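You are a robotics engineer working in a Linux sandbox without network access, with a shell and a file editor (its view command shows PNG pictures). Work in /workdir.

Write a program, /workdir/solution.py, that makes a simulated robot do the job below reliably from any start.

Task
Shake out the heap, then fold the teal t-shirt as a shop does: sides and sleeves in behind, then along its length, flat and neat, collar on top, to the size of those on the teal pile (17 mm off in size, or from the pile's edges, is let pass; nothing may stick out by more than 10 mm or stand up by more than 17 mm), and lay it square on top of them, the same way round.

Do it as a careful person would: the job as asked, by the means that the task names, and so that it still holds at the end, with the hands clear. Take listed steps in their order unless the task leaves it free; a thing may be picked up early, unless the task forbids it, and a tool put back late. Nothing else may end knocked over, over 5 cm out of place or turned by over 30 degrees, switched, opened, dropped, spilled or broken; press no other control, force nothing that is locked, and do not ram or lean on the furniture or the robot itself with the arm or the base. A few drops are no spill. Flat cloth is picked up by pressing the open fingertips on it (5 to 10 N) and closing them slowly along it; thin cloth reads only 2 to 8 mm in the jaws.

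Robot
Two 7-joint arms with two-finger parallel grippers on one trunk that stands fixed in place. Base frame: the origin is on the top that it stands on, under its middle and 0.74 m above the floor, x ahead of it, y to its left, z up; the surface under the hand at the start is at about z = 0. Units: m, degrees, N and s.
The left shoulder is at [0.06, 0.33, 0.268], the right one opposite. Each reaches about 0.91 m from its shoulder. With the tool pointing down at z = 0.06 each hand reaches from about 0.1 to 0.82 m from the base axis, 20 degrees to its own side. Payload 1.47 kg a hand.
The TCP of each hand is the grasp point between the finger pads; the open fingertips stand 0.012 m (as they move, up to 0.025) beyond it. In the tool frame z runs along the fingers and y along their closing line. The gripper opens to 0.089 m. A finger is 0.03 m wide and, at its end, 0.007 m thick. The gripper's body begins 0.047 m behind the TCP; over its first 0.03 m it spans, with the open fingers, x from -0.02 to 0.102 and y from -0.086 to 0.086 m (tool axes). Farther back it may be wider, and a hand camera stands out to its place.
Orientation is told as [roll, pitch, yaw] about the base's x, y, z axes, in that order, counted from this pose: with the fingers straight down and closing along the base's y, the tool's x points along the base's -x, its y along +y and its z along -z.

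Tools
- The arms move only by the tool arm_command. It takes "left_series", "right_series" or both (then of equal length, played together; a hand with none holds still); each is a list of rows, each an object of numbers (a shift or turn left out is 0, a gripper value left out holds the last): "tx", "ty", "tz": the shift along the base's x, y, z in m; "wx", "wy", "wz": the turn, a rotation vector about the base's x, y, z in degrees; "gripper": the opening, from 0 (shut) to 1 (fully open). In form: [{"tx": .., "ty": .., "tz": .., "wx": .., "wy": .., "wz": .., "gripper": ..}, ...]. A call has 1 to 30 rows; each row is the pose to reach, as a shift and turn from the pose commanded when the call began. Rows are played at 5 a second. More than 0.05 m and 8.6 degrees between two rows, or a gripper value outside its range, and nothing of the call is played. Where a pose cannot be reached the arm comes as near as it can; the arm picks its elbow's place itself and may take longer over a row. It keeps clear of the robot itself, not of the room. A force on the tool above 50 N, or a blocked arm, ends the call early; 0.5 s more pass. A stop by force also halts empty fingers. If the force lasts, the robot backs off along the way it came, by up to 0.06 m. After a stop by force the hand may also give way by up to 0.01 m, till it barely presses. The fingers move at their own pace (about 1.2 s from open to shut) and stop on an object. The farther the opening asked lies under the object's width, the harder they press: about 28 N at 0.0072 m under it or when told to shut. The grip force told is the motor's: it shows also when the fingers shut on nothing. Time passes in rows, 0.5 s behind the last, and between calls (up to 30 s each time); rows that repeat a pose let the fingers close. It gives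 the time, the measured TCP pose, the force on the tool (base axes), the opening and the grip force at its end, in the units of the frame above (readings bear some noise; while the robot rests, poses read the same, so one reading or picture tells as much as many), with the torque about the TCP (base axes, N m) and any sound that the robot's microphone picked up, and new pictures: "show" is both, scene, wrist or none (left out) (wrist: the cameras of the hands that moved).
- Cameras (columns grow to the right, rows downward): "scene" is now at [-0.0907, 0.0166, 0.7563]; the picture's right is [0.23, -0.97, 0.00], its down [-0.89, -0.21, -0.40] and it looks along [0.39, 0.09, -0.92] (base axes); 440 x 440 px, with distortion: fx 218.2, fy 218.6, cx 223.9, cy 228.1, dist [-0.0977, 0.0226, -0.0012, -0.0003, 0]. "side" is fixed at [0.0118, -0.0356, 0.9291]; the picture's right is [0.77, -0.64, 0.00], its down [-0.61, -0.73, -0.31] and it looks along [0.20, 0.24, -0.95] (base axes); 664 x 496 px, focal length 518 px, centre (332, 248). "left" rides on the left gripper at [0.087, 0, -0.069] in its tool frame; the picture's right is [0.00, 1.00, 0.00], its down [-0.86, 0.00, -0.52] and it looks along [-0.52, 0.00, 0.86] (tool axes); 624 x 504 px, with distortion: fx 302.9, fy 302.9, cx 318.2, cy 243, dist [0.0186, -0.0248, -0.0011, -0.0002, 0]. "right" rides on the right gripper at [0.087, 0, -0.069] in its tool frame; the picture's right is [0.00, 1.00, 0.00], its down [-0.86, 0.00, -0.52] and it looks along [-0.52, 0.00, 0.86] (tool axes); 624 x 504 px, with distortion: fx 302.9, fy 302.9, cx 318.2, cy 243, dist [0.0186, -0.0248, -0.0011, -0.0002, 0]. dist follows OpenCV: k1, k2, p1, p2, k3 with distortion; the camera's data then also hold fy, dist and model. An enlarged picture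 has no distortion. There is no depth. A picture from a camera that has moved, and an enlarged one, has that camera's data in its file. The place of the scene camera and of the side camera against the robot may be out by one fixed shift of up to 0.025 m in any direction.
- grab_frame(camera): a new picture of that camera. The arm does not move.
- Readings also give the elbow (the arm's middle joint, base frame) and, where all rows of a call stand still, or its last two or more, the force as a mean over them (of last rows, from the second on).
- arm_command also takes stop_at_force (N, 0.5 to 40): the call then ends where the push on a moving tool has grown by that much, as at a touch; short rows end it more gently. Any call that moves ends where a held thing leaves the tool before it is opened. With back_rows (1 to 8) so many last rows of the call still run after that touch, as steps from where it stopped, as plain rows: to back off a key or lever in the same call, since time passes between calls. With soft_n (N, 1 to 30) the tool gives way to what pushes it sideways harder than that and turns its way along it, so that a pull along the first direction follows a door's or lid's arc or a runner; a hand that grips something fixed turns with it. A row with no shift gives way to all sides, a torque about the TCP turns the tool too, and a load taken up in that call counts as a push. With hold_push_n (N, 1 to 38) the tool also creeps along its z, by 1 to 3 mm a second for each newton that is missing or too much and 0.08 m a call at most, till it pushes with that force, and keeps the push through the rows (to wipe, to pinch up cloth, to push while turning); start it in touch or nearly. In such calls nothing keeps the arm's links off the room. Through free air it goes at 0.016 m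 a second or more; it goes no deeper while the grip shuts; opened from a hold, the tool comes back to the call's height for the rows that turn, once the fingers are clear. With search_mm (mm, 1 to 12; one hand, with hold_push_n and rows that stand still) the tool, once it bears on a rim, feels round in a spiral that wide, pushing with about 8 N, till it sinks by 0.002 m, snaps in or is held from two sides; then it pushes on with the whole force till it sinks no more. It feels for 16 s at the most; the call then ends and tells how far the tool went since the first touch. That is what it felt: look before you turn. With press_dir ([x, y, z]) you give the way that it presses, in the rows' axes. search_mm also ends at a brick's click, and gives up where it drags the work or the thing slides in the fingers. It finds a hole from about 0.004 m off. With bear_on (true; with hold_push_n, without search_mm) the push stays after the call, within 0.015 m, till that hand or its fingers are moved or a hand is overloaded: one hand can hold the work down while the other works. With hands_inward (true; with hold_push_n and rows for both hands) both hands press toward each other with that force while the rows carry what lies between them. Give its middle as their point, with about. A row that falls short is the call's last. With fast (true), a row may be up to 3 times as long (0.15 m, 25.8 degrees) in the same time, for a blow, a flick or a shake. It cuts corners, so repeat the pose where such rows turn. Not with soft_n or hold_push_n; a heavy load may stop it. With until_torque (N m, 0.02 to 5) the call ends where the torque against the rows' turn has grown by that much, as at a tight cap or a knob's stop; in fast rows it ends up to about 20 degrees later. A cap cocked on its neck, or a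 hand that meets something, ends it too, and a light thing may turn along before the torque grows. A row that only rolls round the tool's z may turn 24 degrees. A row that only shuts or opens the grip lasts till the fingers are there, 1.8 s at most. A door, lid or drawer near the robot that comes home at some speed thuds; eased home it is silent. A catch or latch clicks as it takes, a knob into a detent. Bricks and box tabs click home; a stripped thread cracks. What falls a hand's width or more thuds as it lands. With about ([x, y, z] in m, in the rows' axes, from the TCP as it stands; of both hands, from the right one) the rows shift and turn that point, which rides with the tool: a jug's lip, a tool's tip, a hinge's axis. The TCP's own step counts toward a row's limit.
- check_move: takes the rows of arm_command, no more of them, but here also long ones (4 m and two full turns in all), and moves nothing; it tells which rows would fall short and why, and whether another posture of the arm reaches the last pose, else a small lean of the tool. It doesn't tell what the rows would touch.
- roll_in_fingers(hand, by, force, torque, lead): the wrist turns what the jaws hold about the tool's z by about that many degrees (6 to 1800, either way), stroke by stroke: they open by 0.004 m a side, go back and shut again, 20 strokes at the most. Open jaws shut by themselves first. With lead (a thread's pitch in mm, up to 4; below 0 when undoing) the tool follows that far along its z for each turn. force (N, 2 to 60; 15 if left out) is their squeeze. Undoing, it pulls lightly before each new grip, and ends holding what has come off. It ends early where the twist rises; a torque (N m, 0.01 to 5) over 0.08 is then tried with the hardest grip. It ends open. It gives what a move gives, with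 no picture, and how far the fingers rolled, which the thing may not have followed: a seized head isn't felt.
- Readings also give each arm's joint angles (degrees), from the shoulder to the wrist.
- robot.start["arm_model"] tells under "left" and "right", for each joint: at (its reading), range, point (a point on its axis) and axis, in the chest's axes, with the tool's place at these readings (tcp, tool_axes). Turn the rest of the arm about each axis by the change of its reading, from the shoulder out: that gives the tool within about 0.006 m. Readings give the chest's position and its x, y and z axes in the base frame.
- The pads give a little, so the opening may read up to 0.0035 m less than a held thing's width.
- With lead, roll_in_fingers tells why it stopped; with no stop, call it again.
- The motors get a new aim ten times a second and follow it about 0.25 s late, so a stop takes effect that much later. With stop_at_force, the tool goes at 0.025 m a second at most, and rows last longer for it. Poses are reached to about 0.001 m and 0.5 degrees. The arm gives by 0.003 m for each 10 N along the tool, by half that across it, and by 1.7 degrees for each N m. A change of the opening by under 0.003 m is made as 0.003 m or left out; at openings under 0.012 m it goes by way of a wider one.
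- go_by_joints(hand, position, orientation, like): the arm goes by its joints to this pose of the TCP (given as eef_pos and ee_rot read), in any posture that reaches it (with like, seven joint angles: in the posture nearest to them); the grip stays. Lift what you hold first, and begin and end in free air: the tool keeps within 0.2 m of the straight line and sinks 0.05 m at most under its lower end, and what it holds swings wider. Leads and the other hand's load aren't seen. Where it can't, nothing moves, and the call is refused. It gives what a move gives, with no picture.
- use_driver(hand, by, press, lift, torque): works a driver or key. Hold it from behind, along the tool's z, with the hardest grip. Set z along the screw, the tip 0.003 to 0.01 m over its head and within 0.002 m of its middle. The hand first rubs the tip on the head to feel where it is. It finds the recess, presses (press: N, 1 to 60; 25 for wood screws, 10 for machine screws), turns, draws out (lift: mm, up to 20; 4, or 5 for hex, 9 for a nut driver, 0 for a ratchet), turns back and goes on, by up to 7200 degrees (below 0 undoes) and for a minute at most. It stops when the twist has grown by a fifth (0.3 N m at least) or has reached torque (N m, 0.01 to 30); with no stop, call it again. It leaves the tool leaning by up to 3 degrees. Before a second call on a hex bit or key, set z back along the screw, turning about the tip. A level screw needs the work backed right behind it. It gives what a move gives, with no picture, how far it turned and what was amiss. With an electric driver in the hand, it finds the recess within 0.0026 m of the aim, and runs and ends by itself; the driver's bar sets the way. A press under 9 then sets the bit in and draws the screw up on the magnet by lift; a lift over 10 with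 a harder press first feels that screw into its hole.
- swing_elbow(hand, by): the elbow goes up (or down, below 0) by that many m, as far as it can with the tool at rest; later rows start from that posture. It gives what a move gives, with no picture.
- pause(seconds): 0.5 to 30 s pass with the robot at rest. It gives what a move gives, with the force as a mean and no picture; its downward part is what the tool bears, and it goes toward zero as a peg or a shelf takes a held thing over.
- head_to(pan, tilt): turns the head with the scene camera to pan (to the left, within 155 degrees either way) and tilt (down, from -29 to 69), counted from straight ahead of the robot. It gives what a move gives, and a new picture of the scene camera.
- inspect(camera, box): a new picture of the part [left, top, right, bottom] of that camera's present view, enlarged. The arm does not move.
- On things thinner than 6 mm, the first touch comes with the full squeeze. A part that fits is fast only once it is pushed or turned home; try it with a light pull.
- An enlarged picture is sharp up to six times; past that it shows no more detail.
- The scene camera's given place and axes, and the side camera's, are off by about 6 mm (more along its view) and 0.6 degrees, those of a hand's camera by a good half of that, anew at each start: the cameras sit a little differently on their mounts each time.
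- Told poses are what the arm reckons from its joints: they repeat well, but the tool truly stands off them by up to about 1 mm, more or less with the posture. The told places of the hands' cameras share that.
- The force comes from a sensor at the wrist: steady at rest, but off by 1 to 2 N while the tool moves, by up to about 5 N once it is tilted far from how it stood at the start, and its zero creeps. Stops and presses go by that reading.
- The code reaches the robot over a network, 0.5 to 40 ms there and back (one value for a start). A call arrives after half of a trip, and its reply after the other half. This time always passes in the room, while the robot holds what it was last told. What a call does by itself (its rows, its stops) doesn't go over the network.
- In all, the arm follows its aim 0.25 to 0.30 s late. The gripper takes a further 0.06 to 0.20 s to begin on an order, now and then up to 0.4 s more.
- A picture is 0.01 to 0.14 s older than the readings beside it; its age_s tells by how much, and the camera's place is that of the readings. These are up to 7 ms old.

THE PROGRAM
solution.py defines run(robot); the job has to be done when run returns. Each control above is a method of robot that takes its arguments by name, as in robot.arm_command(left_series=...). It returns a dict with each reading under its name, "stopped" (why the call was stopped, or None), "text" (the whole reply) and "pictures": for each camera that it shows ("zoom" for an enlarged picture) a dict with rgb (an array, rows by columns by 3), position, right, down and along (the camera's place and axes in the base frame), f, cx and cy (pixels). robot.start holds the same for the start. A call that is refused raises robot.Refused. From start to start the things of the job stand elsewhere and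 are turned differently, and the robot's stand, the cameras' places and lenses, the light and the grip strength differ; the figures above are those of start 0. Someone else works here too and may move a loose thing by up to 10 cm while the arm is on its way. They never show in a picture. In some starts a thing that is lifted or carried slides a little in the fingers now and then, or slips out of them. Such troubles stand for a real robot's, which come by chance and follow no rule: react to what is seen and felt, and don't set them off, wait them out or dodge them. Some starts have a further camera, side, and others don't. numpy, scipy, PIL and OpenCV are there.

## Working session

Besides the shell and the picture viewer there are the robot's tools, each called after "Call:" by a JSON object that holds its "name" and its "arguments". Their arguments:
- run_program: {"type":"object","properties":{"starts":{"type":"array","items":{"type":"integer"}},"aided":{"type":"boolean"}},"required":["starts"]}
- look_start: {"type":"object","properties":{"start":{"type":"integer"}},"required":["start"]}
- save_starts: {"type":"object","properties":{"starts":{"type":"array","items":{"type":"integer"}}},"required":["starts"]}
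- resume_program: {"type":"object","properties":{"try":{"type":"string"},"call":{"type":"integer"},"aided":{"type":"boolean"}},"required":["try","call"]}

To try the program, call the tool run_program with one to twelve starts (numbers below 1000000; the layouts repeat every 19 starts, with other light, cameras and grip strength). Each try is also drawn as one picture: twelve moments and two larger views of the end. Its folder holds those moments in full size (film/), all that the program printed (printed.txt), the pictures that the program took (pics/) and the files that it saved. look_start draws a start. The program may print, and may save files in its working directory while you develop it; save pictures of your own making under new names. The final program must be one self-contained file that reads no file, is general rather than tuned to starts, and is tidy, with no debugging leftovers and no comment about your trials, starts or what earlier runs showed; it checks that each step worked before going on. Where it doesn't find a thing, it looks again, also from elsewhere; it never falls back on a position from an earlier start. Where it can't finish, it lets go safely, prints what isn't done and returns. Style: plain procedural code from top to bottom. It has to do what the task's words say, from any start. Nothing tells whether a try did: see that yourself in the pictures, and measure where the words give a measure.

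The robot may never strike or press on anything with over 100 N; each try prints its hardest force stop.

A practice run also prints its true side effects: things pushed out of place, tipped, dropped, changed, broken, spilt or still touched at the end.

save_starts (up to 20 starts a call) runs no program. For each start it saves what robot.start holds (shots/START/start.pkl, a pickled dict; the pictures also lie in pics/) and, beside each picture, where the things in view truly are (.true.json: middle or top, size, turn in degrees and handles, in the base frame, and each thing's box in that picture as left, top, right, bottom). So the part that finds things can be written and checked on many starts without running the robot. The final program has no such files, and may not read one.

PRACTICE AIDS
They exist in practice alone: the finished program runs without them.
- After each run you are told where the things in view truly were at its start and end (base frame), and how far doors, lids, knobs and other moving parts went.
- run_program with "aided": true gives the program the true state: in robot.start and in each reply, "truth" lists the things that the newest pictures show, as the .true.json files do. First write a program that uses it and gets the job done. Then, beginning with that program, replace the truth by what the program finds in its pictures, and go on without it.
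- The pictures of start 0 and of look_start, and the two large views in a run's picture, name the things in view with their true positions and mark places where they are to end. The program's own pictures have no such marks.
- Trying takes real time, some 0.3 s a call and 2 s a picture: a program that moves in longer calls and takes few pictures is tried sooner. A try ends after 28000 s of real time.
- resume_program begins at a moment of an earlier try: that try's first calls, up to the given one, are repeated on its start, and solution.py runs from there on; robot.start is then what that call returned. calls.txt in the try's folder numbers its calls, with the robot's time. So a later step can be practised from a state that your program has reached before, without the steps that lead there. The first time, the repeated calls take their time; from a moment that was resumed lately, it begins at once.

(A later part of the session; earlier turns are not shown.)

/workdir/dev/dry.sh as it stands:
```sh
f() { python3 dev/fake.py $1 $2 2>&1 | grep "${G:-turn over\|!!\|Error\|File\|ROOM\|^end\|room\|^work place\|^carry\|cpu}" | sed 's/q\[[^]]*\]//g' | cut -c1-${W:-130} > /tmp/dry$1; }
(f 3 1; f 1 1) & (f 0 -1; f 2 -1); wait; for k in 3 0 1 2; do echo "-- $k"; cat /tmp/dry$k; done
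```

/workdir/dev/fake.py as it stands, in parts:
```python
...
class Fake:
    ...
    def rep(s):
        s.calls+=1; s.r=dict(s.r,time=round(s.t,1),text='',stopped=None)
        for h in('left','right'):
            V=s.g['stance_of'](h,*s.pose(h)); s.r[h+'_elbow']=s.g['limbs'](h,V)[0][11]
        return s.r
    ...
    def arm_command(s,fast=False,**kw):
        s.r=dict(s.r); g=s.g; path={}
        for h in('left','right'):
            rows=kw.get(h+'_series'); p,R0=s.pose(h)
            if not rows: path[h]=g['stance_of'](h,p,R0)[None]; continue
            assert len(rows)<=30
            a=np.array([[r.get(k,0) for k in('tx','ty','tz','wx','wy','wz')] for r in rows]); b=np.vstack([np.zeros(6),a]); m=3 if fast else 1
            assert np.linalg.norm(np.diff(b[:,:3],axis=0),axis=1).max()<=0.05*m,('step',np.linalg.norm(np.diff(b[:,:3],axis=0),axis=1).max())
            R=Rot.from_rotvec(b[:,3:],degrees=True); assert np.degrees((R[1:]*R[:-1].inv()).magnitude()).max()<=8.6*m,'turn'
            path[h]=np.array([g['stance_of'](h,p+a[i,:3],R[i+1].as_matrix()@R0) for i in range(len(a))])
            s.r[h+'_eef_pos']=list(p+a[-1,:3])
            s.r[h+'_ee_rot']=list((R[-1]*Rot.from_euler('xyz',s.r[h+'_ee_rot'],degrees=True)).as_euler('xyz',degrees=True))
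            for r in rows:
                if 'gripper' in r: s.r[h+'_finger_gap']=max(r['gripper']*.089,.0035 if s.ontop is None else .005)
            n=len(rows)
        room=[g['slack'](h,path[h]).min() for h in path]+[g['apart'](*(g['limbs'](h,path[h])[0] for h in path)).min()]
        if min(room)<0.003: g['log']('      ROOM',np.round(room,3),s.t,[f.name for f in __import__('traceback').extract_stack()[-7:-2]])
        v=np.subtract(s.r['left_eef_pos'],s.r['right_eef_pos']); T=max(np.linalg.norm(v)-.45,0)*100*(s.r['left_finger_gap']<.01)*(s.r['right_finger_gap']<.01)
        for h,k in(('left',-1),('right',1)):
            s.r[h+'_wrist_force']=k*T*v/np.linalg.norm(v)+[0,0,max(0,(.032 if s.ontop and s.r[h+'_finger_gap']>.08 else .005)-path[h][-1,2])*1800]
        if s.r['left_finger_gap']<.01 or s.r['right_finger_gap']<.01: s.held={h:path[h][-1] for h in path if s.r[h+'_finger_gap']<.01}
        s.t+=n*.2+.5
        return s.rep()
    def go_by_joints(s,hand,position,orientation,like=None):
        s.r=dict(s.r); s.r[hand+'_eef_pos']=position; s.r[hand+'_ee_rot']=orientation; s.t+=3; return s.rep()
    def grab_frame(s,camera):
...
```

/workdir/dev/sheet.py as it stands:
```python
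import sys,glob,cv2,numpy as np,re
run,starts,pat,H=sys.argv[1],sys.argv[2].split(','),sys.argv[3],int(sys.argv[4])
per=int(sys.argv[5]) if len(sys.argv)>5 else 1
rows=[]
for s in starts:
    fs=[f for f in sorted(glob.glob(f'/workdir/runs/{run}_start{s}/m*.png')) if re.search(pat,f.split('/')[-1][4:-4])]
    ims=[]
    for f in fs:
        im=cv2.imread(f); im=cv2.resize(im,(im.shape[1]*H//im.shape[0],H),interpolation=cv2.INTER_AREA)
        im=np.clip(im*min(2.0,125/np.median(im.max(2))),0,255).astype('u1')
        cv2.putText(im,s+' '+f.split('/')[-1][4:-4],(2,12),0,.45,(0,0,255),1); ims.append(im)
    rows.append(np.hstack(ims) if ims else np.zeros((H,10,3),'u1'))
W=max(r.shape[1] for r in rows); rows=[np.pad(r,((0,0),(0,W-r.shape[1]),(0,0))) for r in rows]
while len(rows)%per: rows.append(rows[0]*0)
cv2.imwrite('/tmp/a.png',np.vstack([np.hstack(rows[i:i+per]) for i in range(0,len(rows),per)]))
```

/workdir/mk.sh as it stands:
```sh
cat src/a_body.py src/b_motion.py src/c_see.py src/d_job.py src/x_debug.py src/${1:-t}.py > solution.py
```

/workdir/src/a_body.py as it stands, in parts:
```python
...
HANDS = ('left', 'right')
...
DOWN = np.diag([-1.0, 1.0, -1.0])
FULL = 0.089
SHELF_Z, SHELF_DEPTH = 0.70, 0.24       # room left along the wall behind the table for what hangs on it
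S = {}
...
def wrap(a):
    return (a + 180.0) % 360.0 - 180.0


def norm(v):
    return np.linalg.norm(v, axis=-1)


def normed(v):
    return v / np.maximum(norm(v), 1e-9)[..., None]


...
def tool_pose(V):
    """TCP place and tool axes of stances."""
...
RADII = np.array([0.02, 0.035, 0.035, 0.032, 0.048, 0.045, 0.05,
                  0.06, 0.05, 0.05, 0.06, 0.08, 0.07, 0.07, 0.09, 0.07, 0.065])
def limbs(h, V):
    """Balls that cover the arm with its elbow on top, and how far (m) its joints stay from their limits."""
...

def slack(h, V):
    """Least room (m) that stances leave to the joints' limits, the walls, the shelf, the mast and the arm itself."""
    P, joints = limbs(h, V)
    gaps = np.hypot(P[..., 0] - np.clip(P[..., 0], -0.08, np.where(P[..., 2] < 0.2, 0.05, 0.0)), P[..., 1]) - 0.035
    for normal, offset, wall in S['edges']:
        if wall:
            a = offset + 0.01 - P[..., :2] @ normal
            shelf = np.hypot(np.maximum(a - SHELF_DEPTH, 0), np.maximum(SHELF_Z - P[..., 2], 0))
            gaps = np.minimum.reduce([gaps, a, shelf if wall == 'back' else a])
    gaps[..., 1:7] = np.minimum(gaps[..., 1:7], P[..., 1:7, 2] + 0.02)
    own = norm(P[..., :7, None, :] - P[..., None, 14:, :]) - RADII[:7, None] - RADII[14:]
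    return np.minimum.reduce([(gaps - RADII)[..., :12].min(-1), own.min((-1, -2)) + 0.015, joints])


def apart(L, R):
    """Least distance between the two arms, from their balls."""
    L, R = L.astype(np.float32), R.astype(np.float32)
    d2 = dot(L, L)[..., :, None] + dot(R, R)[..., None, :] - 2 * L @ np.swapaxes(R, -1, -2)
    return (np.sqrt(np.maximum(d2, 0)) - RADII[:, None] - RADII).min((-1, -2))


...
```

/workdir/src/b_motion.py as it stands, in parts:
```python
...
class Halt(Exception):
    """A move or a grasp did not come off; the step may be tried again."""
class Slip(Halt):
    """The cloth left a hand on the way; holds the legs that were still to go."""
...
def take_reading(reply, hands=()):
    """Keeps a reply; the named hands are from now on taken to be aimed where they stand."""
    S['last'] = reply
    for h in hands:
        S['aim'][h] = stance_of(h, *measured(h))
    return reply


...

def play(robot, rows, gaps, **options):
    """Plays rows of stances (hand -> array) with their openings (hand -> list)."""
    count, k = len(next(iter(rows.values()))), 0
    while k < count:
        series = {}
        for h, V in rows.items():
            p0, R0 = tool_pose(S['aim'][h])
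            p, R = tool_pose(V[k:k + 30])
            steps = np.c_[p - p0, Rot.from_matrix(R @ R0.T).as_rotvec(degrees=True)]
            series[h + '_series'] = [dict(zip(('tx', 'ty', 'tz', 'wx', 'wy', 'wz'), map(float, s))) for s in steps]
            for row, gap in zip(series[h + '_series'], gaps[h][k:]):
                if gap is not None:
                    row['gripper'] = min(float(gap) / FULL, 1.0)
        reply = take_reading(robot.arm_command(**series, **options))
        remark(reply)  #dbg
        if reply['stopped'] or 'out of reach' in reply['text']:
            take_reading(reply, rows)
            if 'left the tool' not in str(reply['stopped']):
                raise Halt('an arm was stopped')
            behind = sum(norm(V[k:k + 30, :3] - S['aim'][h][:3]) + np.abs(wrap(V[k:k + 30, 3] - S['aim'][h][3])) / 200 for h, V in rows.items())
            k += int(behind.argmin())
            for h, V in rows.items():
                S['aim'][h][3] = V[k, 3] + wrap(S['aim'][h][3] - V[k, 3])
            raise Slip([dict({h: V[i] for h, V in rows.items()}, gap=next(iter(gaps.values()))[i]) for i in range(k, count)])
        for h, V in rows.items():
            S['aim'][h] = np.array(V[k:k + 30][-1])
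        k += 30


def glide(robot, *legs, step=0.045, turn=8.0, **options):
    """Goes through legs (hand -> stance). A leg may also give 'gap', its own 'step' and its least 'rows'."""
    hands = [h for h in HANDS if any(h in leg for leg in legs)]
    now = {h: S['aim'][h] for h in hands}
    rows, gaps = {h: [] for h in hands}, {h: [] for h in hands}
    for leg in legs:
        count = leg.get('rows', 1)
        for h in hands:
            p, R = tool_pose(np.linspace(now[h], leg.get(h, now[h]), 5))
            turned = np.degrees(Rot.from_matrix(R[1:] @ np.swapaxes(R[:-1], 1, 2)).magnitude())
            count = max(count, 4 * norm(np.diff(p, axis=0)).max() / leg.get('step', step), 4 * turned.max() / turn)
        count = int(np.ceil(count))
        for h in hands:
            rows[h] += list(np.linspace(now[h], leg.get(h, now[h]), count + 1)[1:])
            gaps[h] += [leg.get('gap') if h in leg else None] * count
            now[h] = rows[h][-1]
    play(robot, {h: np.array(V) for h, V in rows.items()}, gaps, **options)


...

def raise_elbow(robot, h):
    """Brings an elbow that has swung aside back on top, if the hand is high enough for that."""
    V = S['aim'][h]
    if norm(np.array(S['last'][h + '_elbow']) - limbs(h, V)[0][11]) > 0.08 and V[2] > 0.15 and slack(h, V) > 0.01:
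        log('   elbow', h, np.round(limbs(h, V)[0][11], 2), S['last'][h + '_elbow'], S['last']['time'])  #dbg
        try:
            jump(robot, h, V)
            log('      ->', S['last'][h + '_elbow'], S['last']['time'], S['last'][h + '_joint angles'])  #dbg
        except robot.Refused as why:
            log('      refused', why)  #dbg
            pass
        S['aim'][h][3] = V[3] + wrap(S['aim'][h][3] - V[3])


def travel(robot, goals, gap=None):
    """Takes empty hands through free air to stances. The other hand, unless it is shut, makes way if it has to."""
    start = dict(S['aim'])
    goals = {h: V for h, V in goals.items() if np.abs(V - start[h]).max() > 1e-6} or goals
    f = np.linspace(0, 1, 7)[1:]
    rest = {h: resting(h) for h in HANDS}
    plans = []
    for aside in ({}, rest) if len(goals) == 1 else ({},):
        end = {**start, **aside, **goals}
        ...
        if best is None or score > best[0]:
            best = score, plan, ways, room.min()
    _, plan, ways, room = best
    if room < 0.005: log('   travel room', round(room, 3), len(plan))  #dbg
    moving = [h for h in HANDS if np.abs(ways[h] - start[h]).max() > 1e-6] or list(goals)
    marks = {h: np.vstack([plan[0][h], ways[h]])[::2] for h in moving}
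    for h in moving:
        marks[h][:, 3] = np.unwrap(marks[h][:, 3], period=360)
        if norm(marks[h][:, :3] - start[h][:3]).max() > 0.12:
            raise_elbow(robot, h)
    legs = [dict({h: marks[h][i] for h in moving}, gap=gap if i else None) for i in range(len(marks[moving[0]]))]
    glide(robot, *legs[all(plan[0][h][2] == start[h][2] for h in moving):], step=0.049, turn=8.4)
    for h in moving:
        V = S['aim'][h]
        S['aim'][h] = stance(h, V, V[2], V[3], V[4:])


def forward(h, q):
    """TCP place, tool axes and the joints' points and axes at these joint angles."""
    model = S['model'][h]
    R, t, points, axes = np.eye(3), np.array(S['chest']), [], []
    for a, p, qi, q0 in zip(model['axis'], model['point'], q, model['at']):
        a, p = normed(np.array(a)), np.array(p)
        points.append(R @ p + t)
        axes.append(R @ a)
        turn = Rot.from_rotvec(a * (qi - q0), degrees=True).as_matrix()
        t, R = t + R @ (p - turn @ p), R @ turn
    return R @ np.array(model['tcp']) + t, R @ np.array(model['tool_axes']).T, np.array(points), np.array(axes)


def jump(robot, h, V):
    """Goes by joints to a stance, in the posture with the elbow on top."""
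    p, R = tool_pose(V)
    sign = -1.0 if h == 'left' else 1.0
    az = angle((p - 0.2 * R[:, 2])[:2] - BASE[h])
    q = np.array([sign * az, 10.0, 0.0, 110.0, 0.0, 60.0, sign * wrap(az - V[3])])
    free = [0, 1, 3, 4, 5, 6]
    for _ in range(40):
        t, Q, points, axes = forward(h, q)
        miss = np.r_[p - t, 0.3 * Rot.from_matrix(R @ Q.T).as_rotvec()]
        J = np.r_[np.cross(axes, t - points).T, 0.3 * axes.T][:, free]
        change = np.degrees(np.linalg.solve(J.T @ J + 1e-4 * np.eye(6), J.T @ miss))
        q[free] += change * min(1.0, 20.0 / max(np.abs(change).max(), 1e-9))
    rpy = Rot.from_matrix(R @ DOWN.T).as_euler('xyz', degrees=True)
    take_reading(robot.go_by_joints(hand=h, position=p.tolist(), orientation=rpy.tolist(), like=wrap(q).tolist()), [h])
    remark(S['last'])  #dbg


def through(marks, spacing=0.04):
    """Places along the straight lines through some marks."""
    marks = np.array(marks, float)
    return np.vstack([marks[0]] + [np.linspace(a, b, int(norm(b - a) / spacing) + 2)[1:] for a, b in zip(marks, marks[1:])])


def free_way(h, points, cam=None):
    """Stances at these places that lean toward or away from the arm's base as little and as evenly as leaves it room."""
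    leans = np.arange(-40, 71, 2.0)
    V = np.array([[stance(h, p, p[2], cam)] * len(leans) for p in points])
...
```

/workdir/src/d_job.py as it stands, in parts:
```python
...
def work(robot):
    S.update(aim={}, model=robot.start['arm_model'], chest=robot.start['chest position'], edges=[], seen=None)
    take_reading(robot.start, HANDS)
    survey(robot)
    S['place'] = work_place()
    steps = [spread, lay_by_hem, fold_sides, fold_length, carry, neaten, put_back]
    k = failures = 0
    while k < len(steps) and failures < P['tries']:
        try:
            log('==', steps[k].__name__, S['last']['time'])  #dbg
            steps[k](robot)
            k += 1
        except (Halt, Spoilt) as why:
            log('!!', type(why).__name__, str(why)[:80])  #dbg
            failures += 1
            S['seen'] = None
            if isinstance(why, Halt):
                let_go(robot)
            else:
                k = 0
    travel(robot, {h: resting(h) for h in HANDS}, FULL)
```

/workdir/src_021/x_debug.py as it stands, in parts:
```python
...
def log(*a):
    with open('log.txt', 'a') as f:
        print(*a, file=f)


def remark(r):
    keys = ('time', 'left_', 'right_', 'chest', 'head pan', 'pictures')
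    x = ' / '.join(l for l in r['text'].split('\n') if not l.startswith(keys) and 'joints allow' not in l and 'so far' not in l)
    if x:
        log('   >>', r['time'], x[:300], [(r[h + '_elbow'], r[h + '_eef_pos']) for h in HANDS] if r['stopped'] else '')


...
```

```bash
cd /workdir && python3 - <<'EOF'
import re
a=open('src/a_body.py').read()
old=a[a.index('def slack(h, V):'):a.index('def apart(L, R):')]
new='''def room_around(P):
    """Least room (m) that an arm's balls leave to the walls, the shelf, the mast and the arm itself."""
    gaps = np.hypot(P[..., 0] - np.clip(P[..., 0], -0.08, np.where(P[..., 2] < 0.2, 0.05, 0.0)), P[..., 1]) - 0.035
    for normal, offset, wall in S['edges']:
        if wall:
            a = offset + 0.01 - P[..., :2] @ normal
            shelf = np.hypot(np.maximum(a - SHELF_DEPTH, 0), np.maximum(SHELF_Z - P[..., 2], 0))
            gaps = np.minimum.reduce([gaps, a, shelf if wall == 'back' else a])
    gaps[..., 1:7] = np.minimum(gaps[..., 1:7], P[..., 1:7, 2] + 0.02)
    own = norm(P[..., :7, None, :] - P[..., None, 14:, :]) - RADII[:7, None] - RADII[14:]
    return np.minimum((gaps - RADII)[..., :12].min(-1), own.min((-1, -2)) + 0.015)


def slack(h, V):
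    """Least room (m) that stances leave, to the joints' limits and around the arm."""
    P, joints = limbs(h, V)
    return np.minimum(room_around(P), joints)


'''
a=a.replace(old,new)
open('src/a_body.py','w').write(a)

b=open('src/b_motion.py').read()
fw=b[b.index('def forward(h, q):'):b.index('def jump(robot, h, V):')]
b=b.replace(fw,'')
old=b[b.index('def raise_elbow(robot, h):'):b.index('def travel(robot, goals')]
b=b.replace(old,'')
b=b.replace('''        if norm(marks[h][:, :3] - start[h][:3]).max() > 0.12:
            raise_elbow(robot, h)
''','')
guard='''def forward(h, q):
    """TCP place, tool axes and the joints' points and axes at these joint angles."""
    model = S['model'][h]
    turns = Rot.from_rotvec(normed(np.array(model['axis'])) * np.subtract(q, model['at'])[:, None], degrees=True).as_matrix()
    R, t, points, axes = np.eye(3), np.array(S['chest']), [], []
    for a, p, turn in zip(model['axis'], model['point'], turns):
        points.append(R @ p + t)
        axes.append(R @ a)
        t, R = t + R @ (p - turn @ p), R @ turn
    return R @ np.array(model['tcp']) + t, R @ np.array(model['tool_axes']).T, np.array(points), np.array(axes)


def joint_step(h, q, p, R, free=slice(None)):
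    """The least change of the free joints that takes the tool toward a pose."""
    t, Q, points, axes = forward(h, q)
    miss = np.r_[p - t, 0.3 * Rot.from_matrix(R @ Q.T).as_rotvec()]
    J = np.r_[np.cross(axes, t - points).T, 0.3 * axes.T][:, free]
    change = np.degrees(J.T @ np.linalg.solve(J @ J.T + 2e-5 * np.eye(6), miss))
    return change * min(1.0, 20.0 / max(np.abs(change).max(), 1e-9))


def foreseen(h, way):
    """The balls that cover an arm as it follows stances from its present posture, and how far its elbow drifts aside."""
    q = np.array(S['last'][h + '_joint angles'])
    way = np.vstack([S['aim'][h], way])
    P = limbs(h, way)[0]
    on_top = P[:, 11].copy()
    for k, V in enumerate(way):
        for pose in zip(*tool_pose(np.linspace(way[max(k - 1, 0)], V, 4)[1:])):
            q += joint_step(h, q, *pose)
        _, _, points, axes = forward(h, q)
        fore = axes[4] * np.sign(axes[4] @ (points[4] - points[3]))
        P[k, 7:11] = points[4] - np.outer([0, 0.09, 0.18, 0.27], fore)
        P[k, 11:14] = points[1] + np.outer([1, 0.68, 0.36], points[3] - points[1])
    return P, norm(P[:, 11] - on_top)


def mind_elbows(robot, rows):
    """Brings elbows back on top that are about to drift too near to something. Returns how many rows can then be played."""
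    count = len(next(iter(rows.values())))
    for swung in (False, True):
        P, drift = zip(*(foreseen(h, rows.get(h, np.zeros((0, 6)))) for h in HANDS))
        between = apart(*P)
        safe = {}
        for h, balls, aside in zip(HANDS, P, drift):
            S['drift'][h] = aside[0] if h in S['swung'] else min(S['drift'][h], aside[0])
            near = np.minimum(room_around(balls), between) < 0.022
            bad = (aside > np.maximum(S['drift'][h] + 0.012, np.where(near, 0.03, 0.1)))[1:]
            safe[h] = int(np.argmax(np.r_[bad, True])) if h in rows else count
        S['swung'] = [h for h in HANDS if safe[h] < min(2, count) and not swung]
        for h in S['swung']:
            take_reading(robot.swing_elbow(hand=h, by=0.15))
            log('      swing', h, S['last']['time'], np.round(drift[HANDS.index(h)][:3], 3))  #dbg
        if not S['swung']:
            return min(max(min(safe.values()), 2), count)


'''
b=b.replace('def play(robot, rows, gaps, **options):',guard+'def play(robot, rows, gaps, **options):')
old=b[b.index("    count, k = len(next(iter(rows.values()))), 0"):b.index('def glide(')]
new='''    count, k = len(next(iter(rows.values()))), 0
    while k < count:
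        size = 30 if options else mind_elbows(robot, {h: V[k:k + 30] for h, V in rows.items()})
        part = {h: V[k:k + size] for h, V in rows.items()}
        series = {}
        for h, V in part.items():
            p0, R0 = tool_pose(S['aim'][h])
            p, R = tool_pose(V)
            steps = np.c_[p - p0, Rot.from_matrix(R @ R0.T).as_rotvec(degrees=True)]
            series[h + '_series'] = [dict(zip(('tx', 'ty', 'tz', 'wx', 'wy', 'wz'), map(float, s))) for s in steps]
            for row, gap in zip(series[h + '_series'], gaps[h][k:]):
                if gap is not None:
                    row['gripper'] = min(float(gap) / FULL, 1.0)
        reply = take_reading(robot.arm_command(**series, **options))
        remark(reply)  #dbg
        if reply['stopped'] or 'out of reach' in reply['text']:
            take_reading(reply, rows)
            if 'left the tool' not in str(reply['stopped']):
                raise Halt('an arm was stopped')
            k += int(sum(norm(V[:, :3] - S['aim'][h][:3]) + np.abs(wrap(V[:, 3] - S['aim'][h][3])) / 200 for h, V in part.items()).argmin())
            for h, V in rows.items():
                S['aim'][h][3] = V[k, 3] + wrap(S['aim'][h][3] - V[k, 3])
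            raise Slip([dict({h: V[i] for h, V in rows.items()}, gap=next(iter(gaps.values()))[i]) for i in range(k, count)])
        for h, V in part.items():
            S['aim'][h] = np.array(V[-1])
        k += size


'''
b=b.replace(old,new)
old=b[b.index("    for _ in range(40):\n        t, Q, points"):b.index("    rpy = Rot.from_matrix(R @ DOWN.T)")]
b=b.replace(old,"    for _ in range(40):\n        q[free] += joint_step(h, q, p, R, free)\n")
open('src/b_motion.py','w').write(b)
d=open('src/d_job.py').read()
d=d.replace("edges=[], seen=None)","edges=[], seen=None, drift=dict.fromkeys(HANDS, 0.0), swung=[])")
open('src/d_job.py','w').write(d)

f=open('dev/fake.py').read()
f=f.replace('''            s.r[h+'_eef_pos']=list(p+a[-1,:3])
''','''            q=np.array(s.r[h+'_joint angles'])
            for i in range(len(a)):
                for _ in range(3): q=q+g['joint_step'](h,q,p+a[i,:3],R[i+1].as_matrix()@R0)
            s.r[h+'_joint angles']=list(q)
            s.r[h+'_eef_pos']=list(p+a[-1,:3])
''')
f=f.replace('''s.r[hand+'_ee_rot']=orientation; s.t+=3; return s.rep()''','''s.r[hand+'_ee_rot']=orientation; s.r[hand+'_joint angles']=like; s.t+=3; return s.rep()
    def swing_elbow(s,hand,by):
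        s.r=dict(s.r); q=np.array(s.r[hand+'_joint angles']); q[2]*=0.25
        for _ in range(30): q[[0,1,3,4,5,6]]+=s.g['joint_step'](hand,q,*s.pose(hand),[0,1,3,4,5,6])
        s.r[hand+'_joint angles']=list(q); s.t+=1.2; return s.rep()''')
open('dev/fake.py','w').write(f)
EOF
sh mk.sh; python3 dev/fake.py 0 -1 | cut -c1-200
```

```text
shirt [array([0.16, 0.08]), array([0.19, 0.64])] [np.False_, np.False_] 0 
pile {'centre': [0.12, 0.521], 'up': [0.988, -0.156], 'length': 0.226, 'width': 0.18, 'top': 0.04, 'disc': [0.094, 0.525]} -9.0
relief pile median 0.036 p95 0.036 p99.5 0.036
pile {'centre': [0.121, 0.52], 'up': [0.988, -0.156], 'length': 0.23, 'width': 0.183, 'top': 0.036, 'disc': [0.093, 0.524]} -9.0
   place [0.37 0.  ] -180 [0.009 0.025 0.025 0.028 0.028 0.126 0.057 0.025 0.025 0.062 0.027 0.158
 0.029 0.048 0.048]
   place [0.39 0.  ] -180 [0.015 0.025 0.025 0.026 0.026 0.126 0.062 0.033 0.033 0.07  0.029 0.158
 0.029 0.028 0.028]
work place [0.39 0.  ] -180 -0.097
== lay 10.3
both ends: room -0.029 {'right': [0.07, -0.01, 0.0, 37.81, -31.6, -24.52], 'left': [0.24, 0.13, 0.0, 38.28, -7.85, -6.19]}
draw left [0.466 0.301] 0.025 1
      swing left 18.5 [0.096 0.104 0.111]
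   press {'l': (5.4, 0.002)}
pinched t 25.1 | l [0.236, 0.121, 0.029] F5.399999999999966 gap 0.0035 q[3, -12, 47, 165, 41, 29, 51]
   press {'r': (5.4, 0.002)}
pinched t 35.6 | r [0.214, 0.119, 0.027] F5.399999999999997 gap 0.0035 q[47, 22, 23, 127, -16, 33, 47]
      swing left 39.3 [0.095 0.104 0.104]
stretch 0.235 2.1
laid t 49.0 | l [0.278, 0.232, 0.031] F0.0006855550765192995 gap 0.0035 q[14, -11, 10, 166, 3, 35, 100] | r [0.277, -0.234, 0.032] F-0.0006855550765192995 gap 0.0035 q[24, -11, 0, 166, 0, 35, -65]
== hem 49.7
hem 0.318 [[0.559, 0.16], [0.561, -0.158]] area 0.117
hem room 0.025 {'left': [0.545, 0.14, 0.002, -89.64, 0.0, 0.0], 'right': [0.546, -0.138, 0.002, 90.36, 0.0, 0.0]}
   press {'l': (5.4, 0.002), 'r': (5.4, 0.002)}
pinched t 59.7 | l [0.545, 0.14, 0.026] F5.4000000000000465 gap 0.0035 q[45, 29, -25, 116, 20, 38, -82] | r [0.546, -0.138, 0.026] F5.400000000000009 gap 0.0035 q[13, 27, 8, 116, -6, 36, -64]
laid t 67.9 | l [0.59, 0.147, 0.03] F0.0 gap 0.0035 q[45, 36, -28, 105, 24, 43, -87] | r [0.59, -0.147, 0.03] F0.0 gap 0.0035 q[9, 33, 10, 106, -8, 41, -65]
== fold_sides 69.8
open -180 [0.611 0.   ] width 0.32 lengths [0.41 0.41] 0.43 sleeves [0.204 0.206] area 0.138
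side 0.091 [0.069 0.069 0.069 0.071 0.102 0.111 0.076] 0.113
turn over: room 0.025 {'left': ([0.289, -0.197, 0.001, 0.0, 0.0, 0.0], [0.289, 0.04, 0.012, 0.0, 0.0, 0.0]), 'right': ([0.591, -0.154, 0.001, 0.0, 10.0, 0.0], [0.591, -0.004, 0.008, 0.0, 10.0, 0.0])}
   press {'l': (7.2, 0.001), 'r': (7.2, 0.001)}
pinched t 77.8 | l [0.289, -0.197, 0.025] F7.200000000000048 gap 0.0035 q[77, 36, -11, 102, 10, 42, 59] | r [0.601, -0.154, 0.028] F7.200000000000068 gap 0.0035 q[11, 30, 7, 114, -15, 26, 30]
over t 80.9 | l [0.289, 0.015, 0.036] F0.0 gap 0.0035 q[73, 7, -19, 145, 5, 27, 50] | r [0.601, -0.029, 0.035] F0.0 gap 0.0035 q[23, 37, 7, 99, -16, 34, 42]
side 0.091 [-0.002 -0.002 -0.002 -0.002 -0.002 -0.002 -0.002] -0.002
side 0.094 [0.065 0.065 0.066 0.067 0.1   0.109 0.072] 0.111
turn over: room 0.025 {'right': ([0.288, 0.198, 0.001, 0.0, 0.0, 0.0], [0.288, -0.036, 0.012, 0.0, 0.0, 0.0]), 'left': ([0.59, 0.153, 0.001, 0.0, 10.0, 0.0], [0.59, 0.009, 0.008, 0.0, 10.0, 0.0])}
      swing left 87.1 [0.095 0.102 0.108]
   press {'r': (7.2, 0.001), 'l': (7.2, 0.001)}
pinched t 94.8 | r [0.288, 0.198, 0.025] F7.200000000000048 gap 0.0035 q[45, 38, 24, 101, -21, 44, 80] | l [0.6, 0.153, 0.028] F7.200000000000142 gap 0.0035 q[24, 30, -5, 114, -1, 25, 20]
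over t 97.9 | r [0.288, -0.011, 0.036] F0.0 gap 0.0035 q[24, 8, 28, 145, -8, 27, 60] | l [0.6, 0.034, 0.035] F0.0 gap 0.0035 q[34, 36, -5, 101, -3, 33, 33]
side 0.094 [-0.003 -0.003 -0.003 -0.003 -0.003 -0.003 -0.003] -0.003
== fold_length 104.0
strip widths [0.18 0.18 0.18 0.18 0.18] length 0.428
turn over: room 0.015 {'right': ([0.605, -0.067, 0.001, -90.0, -6.0, -0.0], [0.226, -0.067, 0.016, -90.0, 0.0, 0.0]), 'left': ([0.605, 0.069, 0.001, 90.0, -6.0, -0.0], [0.226, 0.069, 0.016, 90.0, 0.0,
   press {'r': (7.2, 0.001), 'l': (7.2, 0.001)}
pinched t 110.7 | r [0.603, -0.067, 0.026] F7.200000000000048 gap 0.0035 q[20, 43, 5, 86, -1, 54, 115] | l [0.603, 0.069, 0.026] F7.200000000000111 gap 0.0035 q[41, 46, -22, 86, 22, 57, 101]
over t 115.2 | r [0.251, -0.067, 0.04] F0.0 gap 0.0035 q[33, -4, 21, 158, 3, 25, 141] | l [0.251, 0.069, 0.04] F0.0 gap 0.0035 q[71, -4, -18, 158, -3, 25, 145]
== carry 117.1
      swing left 119.8 [0.092 0.111 0.13 ]
      swing right 122.1 [0.027 0.037 0.048]
      swing left 124.2 [0.091 0.106 0.119]
      swing right 125.4 [0.026 0.036 0.045]
packet 0.24 0.176 fill 0.963 -180.0
relief packet median 0.003 p95 0.003 p99.5 0.003
pile {'centre': [0.12, 0.52], 'up': [0.988, -0.155], 'length': 0.228, 'width': 0.182, 'top': 0.036, 'disc': [0.093, 0.524]} -8.9
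landing [0.36 0.38] -10.0 135.2
drag left 0.025 [0.12, 0.52, 0.02, 81.089, -3.098, -19.759] [0.36, 0.38, 0.02, 71.09, -6.482, -18.921]
      swing left 137.7 [0.085 0.101 0.116]
      swing left 140.4 [0.091 0.103 0.112]
   z 0.028 7.2
   z 0.0203 21.0
   F [ 0.          0.         21.02399978]
      swing left 150.6 [0.097 0.131]
pile {'centre': [0.36, 0.38], 'up': [0.952, -0.306], 'length': 0.229, 'width': 0.182, 'top': 0.036, 'disc': [0.334, 0.388]} -17.8
carry 0.025 {'left': ([0.421, 0.076, 0.001, 90.0, -0.0, -5.0], [0.282, 0.487, 0.046, 72.181, -1.53, -4.76]), 'right': ([0.421, -0.074, 0.001, 90.0, 0.0, 25.0], [0.235, 0.338, 0.046, 72.181, 7.65, 23.8
   press {'l': (7.2, 0.001), 'r': (7.2, 0.001)}
pinched t 156.2 | l [0.421, 0.07, 0.026] F7.2000000000000295 gap 0.005 q[9, 17, 24, 136, -6, 24, 127] | r [0.421, -0.071, 0.03] F7.200000000000048 gap 0.005 q[42, 14, -10, 139, 63, 26, -115]
down t 164.2 | l [0.281, 0.481, 0.071] F0.0 gap 0.005 q[-23, -19, -13, 165, -2, 38, 37] | r [0.236, 0.341, 0.075] F0.0 gap 0.005 q[80, 39, -5, 96, 4, 18, 0]
      swing left 167.1 [0.028 0.031 0.038]
      ROOM [ 0.029  0.029 -0.001] 167.09999999999997 ['work', 'carry', 'carry', 'past_slips', 'glide']
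== neaten 168.2
      swing left 172.5 [0.096 0.111 0.127]
      swing right 173.7 [0.012 0.03  0.048]
      swing right 176.2 [0.034 0.044]
relief piled median 0.000 p95 0.000 p99.5 0.000
      swing left 197.7 [0.095 0.108 0.12 ]
      swing left 200.6 [0.093 0.107]
relief patted median 0.000 p95 0.000 p99.5 0.000
== put_back 202.4
drag left 0.025 [0.36, 0.38, 0.02, 72.181, -6.12, -19.041] [0.12, 0.52, 0.02, 81.09, -3.098, -19.759]
   z 0.048 0.0
   z 0.04 0.0
   z 0.032 0.0
   z 0.024 14.4
   z 0.0206 20.4
   F [ 0.          0.         20.44799978]
relief patted median 0.000 p95 0.000 p99.5 0.000
end t 220.5 | l [0.377, 0.513, 0.225] F0.0 gap 0.089 q[-48, -24, 16, 141, 8, 57, -7] | r [0.425, -0.349, 0.225] F0.0 gap 0.089 q[4, -23, -6, 141, -3, 56, 2]
 calls 116 cpu 10.952121111
```

```bash
cd /workdir && grep -H -E "relief|^packet|strip widths|^side|^open" runs/024_start*/log.txt | cut -c6-200
```

```text
024_start0/log.txt:relief pile median 0.039 p95 0.069 p99.5 0.089
024_start0/log.txt:open -180 [ 0.629 -0.   ] width 0.319 lengths [0.415 0.403] 0.431 sleeves [0.199 0.225] area 0.1382
024_start0/log.txt:side 0.097 [0.067 0.063 0.064 0.062 0.066 0.102 0.09 ] 0.103
024_start0/log.txt:side 0.097 [-0.006 -0.     0.001  0.003  0.002 -0.    -0.007] 0.005
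024_start0/log.txt:side 0.097 [0.054 0.055 0.055 0.058 0.104 0.12  0.067] 0.129
024_start0/log.txt:side 0.097 [-0.009 -0.01  -0.012 -0.017 -0.021 -0.022 -0.024] -0.009
024_start0/log.txt:strip widths [0.179 0.188 0.19  0.187 0.184] length 0.437
024_start0/log.txt:packet 0.212 0.194 fill 0.919 -176.5
024_start0/log.txt:relief packet median 0.032 p95 0.041 p99.5 0.045
024_start1/log.txt:relief pile median 0.038 p95 0.042 p99.5 0.043
024_start1/log.txt:open -8 [0.288 0.307] width 0.319 lengths [0.396 0.398] 0.418 sleeves [0.194 0.216] area 0.133
024_start1/log.txt:side 0.09 [0.07  0.069 0.069 0.069 0.096 0.094 0.075] 0.103
024_start1/log.txt:side 0.09 [-0.063 -0.035 -0.018 -0.011 -0.009 -0.006 -0.007] -0.005
024_start1/log.txt:side 0.098 [0.064 0.063 0.06  0.06  0.092 0.086 0.052] 0.117
024_start1/log.txt:side 0.098 [-0.022 -0.022 -0.023 -0.024 -0.026 -0.024 -0.025] -0.018
024_start1/log.txt:strip widths [0.134 0.167 0.174 0.175 0.177] length 0.428
024_start1/log.txt:packet 0.229 0.18 fill 0.919 -7.0
024_start1/log.txt:relief packet median 0.034 p95 0.048 p99.5 0.060
024_start1/log.txt:relief piled median 0.031 p95 0.042 p99.5 0.046
024_start1/log.txt:relief patted median 0.027 p95 0.036 p99.5 0.039
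024_start11/log.txt:relief pile median 0.041 p95 0.047 p99.5 0.079
024_start11/log.txt:open -179 [0.605 0.005] width 0.324 lengths [0.416 0.403] 0.43 sleeves [0.199 0.198] area 0.1395
024_start11/log.txt:side 0.098 [0.063 0.064 0.065 0.065 0.077 0.1   0.09 ] 0.101
024_start11/log.txt:side 0.098 [-0.008 -0.007 -0.006 -0.008 -0.009 -0.008 -0.008] -0.006
024_start11/log.txt:side 0.106 [0.043 0.046 0.047 0.048 0.082 0.078 0.059] 0.087
024_start11/log.txt:side 0.106 [-0.029 -0.021 -0.011 -0.006 -0.005 -0.002 -0.001] 0.001
024_start11/log.txt:strip widths [0.172 0.188 0.192 0.191 0.192] length 0.436
024_start11/log.txt:packet 0.221 0.2 fill 0.902 176.5
024_start11/log.txt:relief packet median 0.034 p95 0.052 p99.5 0.066
024_start2/log.txt:relief pile median 0.047 p95 0.051 p99.5 0.051
024_start3/log.txt:relief pile median 0.042 p95 0.048 p99.5 0.081
024_start3/log.txt:open 180 [ 0.612 -0.   ] width 0.326 lengths [0.424 0.422] 0.445 sleeves [0.211 0.202] area 0.1445
024_start3/log.txt:side 0.098 [0.068 0.067 0.065 0.064 0.071 0.111 0.099] 0.113
024_start3/log.txt:side 0.098 [-0.014 -0.007 -0.003  0.002  0.002  0.001  0.003] 0.003
024_start3/log.txt:side 0.099 [0.055 0.059 0.058 0.06  0.091 0.089 0.082] 0.099
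024_start3/log.txt:side 0.099 [-0.006 -0.008 -0.013 -0.021 -0.03  -0.037 -0.039] -0.006
024_start3/log.txt:strip widths [0.184 0.186 0.184 0.18  0.185] length 0.447
```

```bash
cd /workdir && python3 dev/sheet.py 024 0,1,11 'rpacket|piled|patted' 300 1 && ls runs/024_start1
```

```text
calls.txt
film
film.png
log.txt
m01_search.png
m02_rpile.png
m03_heap.png
m04_hang.png
m05_first.png
m06_open.png
m07_side.png
m08_side.png
m09_packet.png
m10_rpacket.png
m11_search.png
m12_hang.png
m13_down.png
m14_rpiled.png
m15_rpatted.png
pics
printed.txt
solution.py
```

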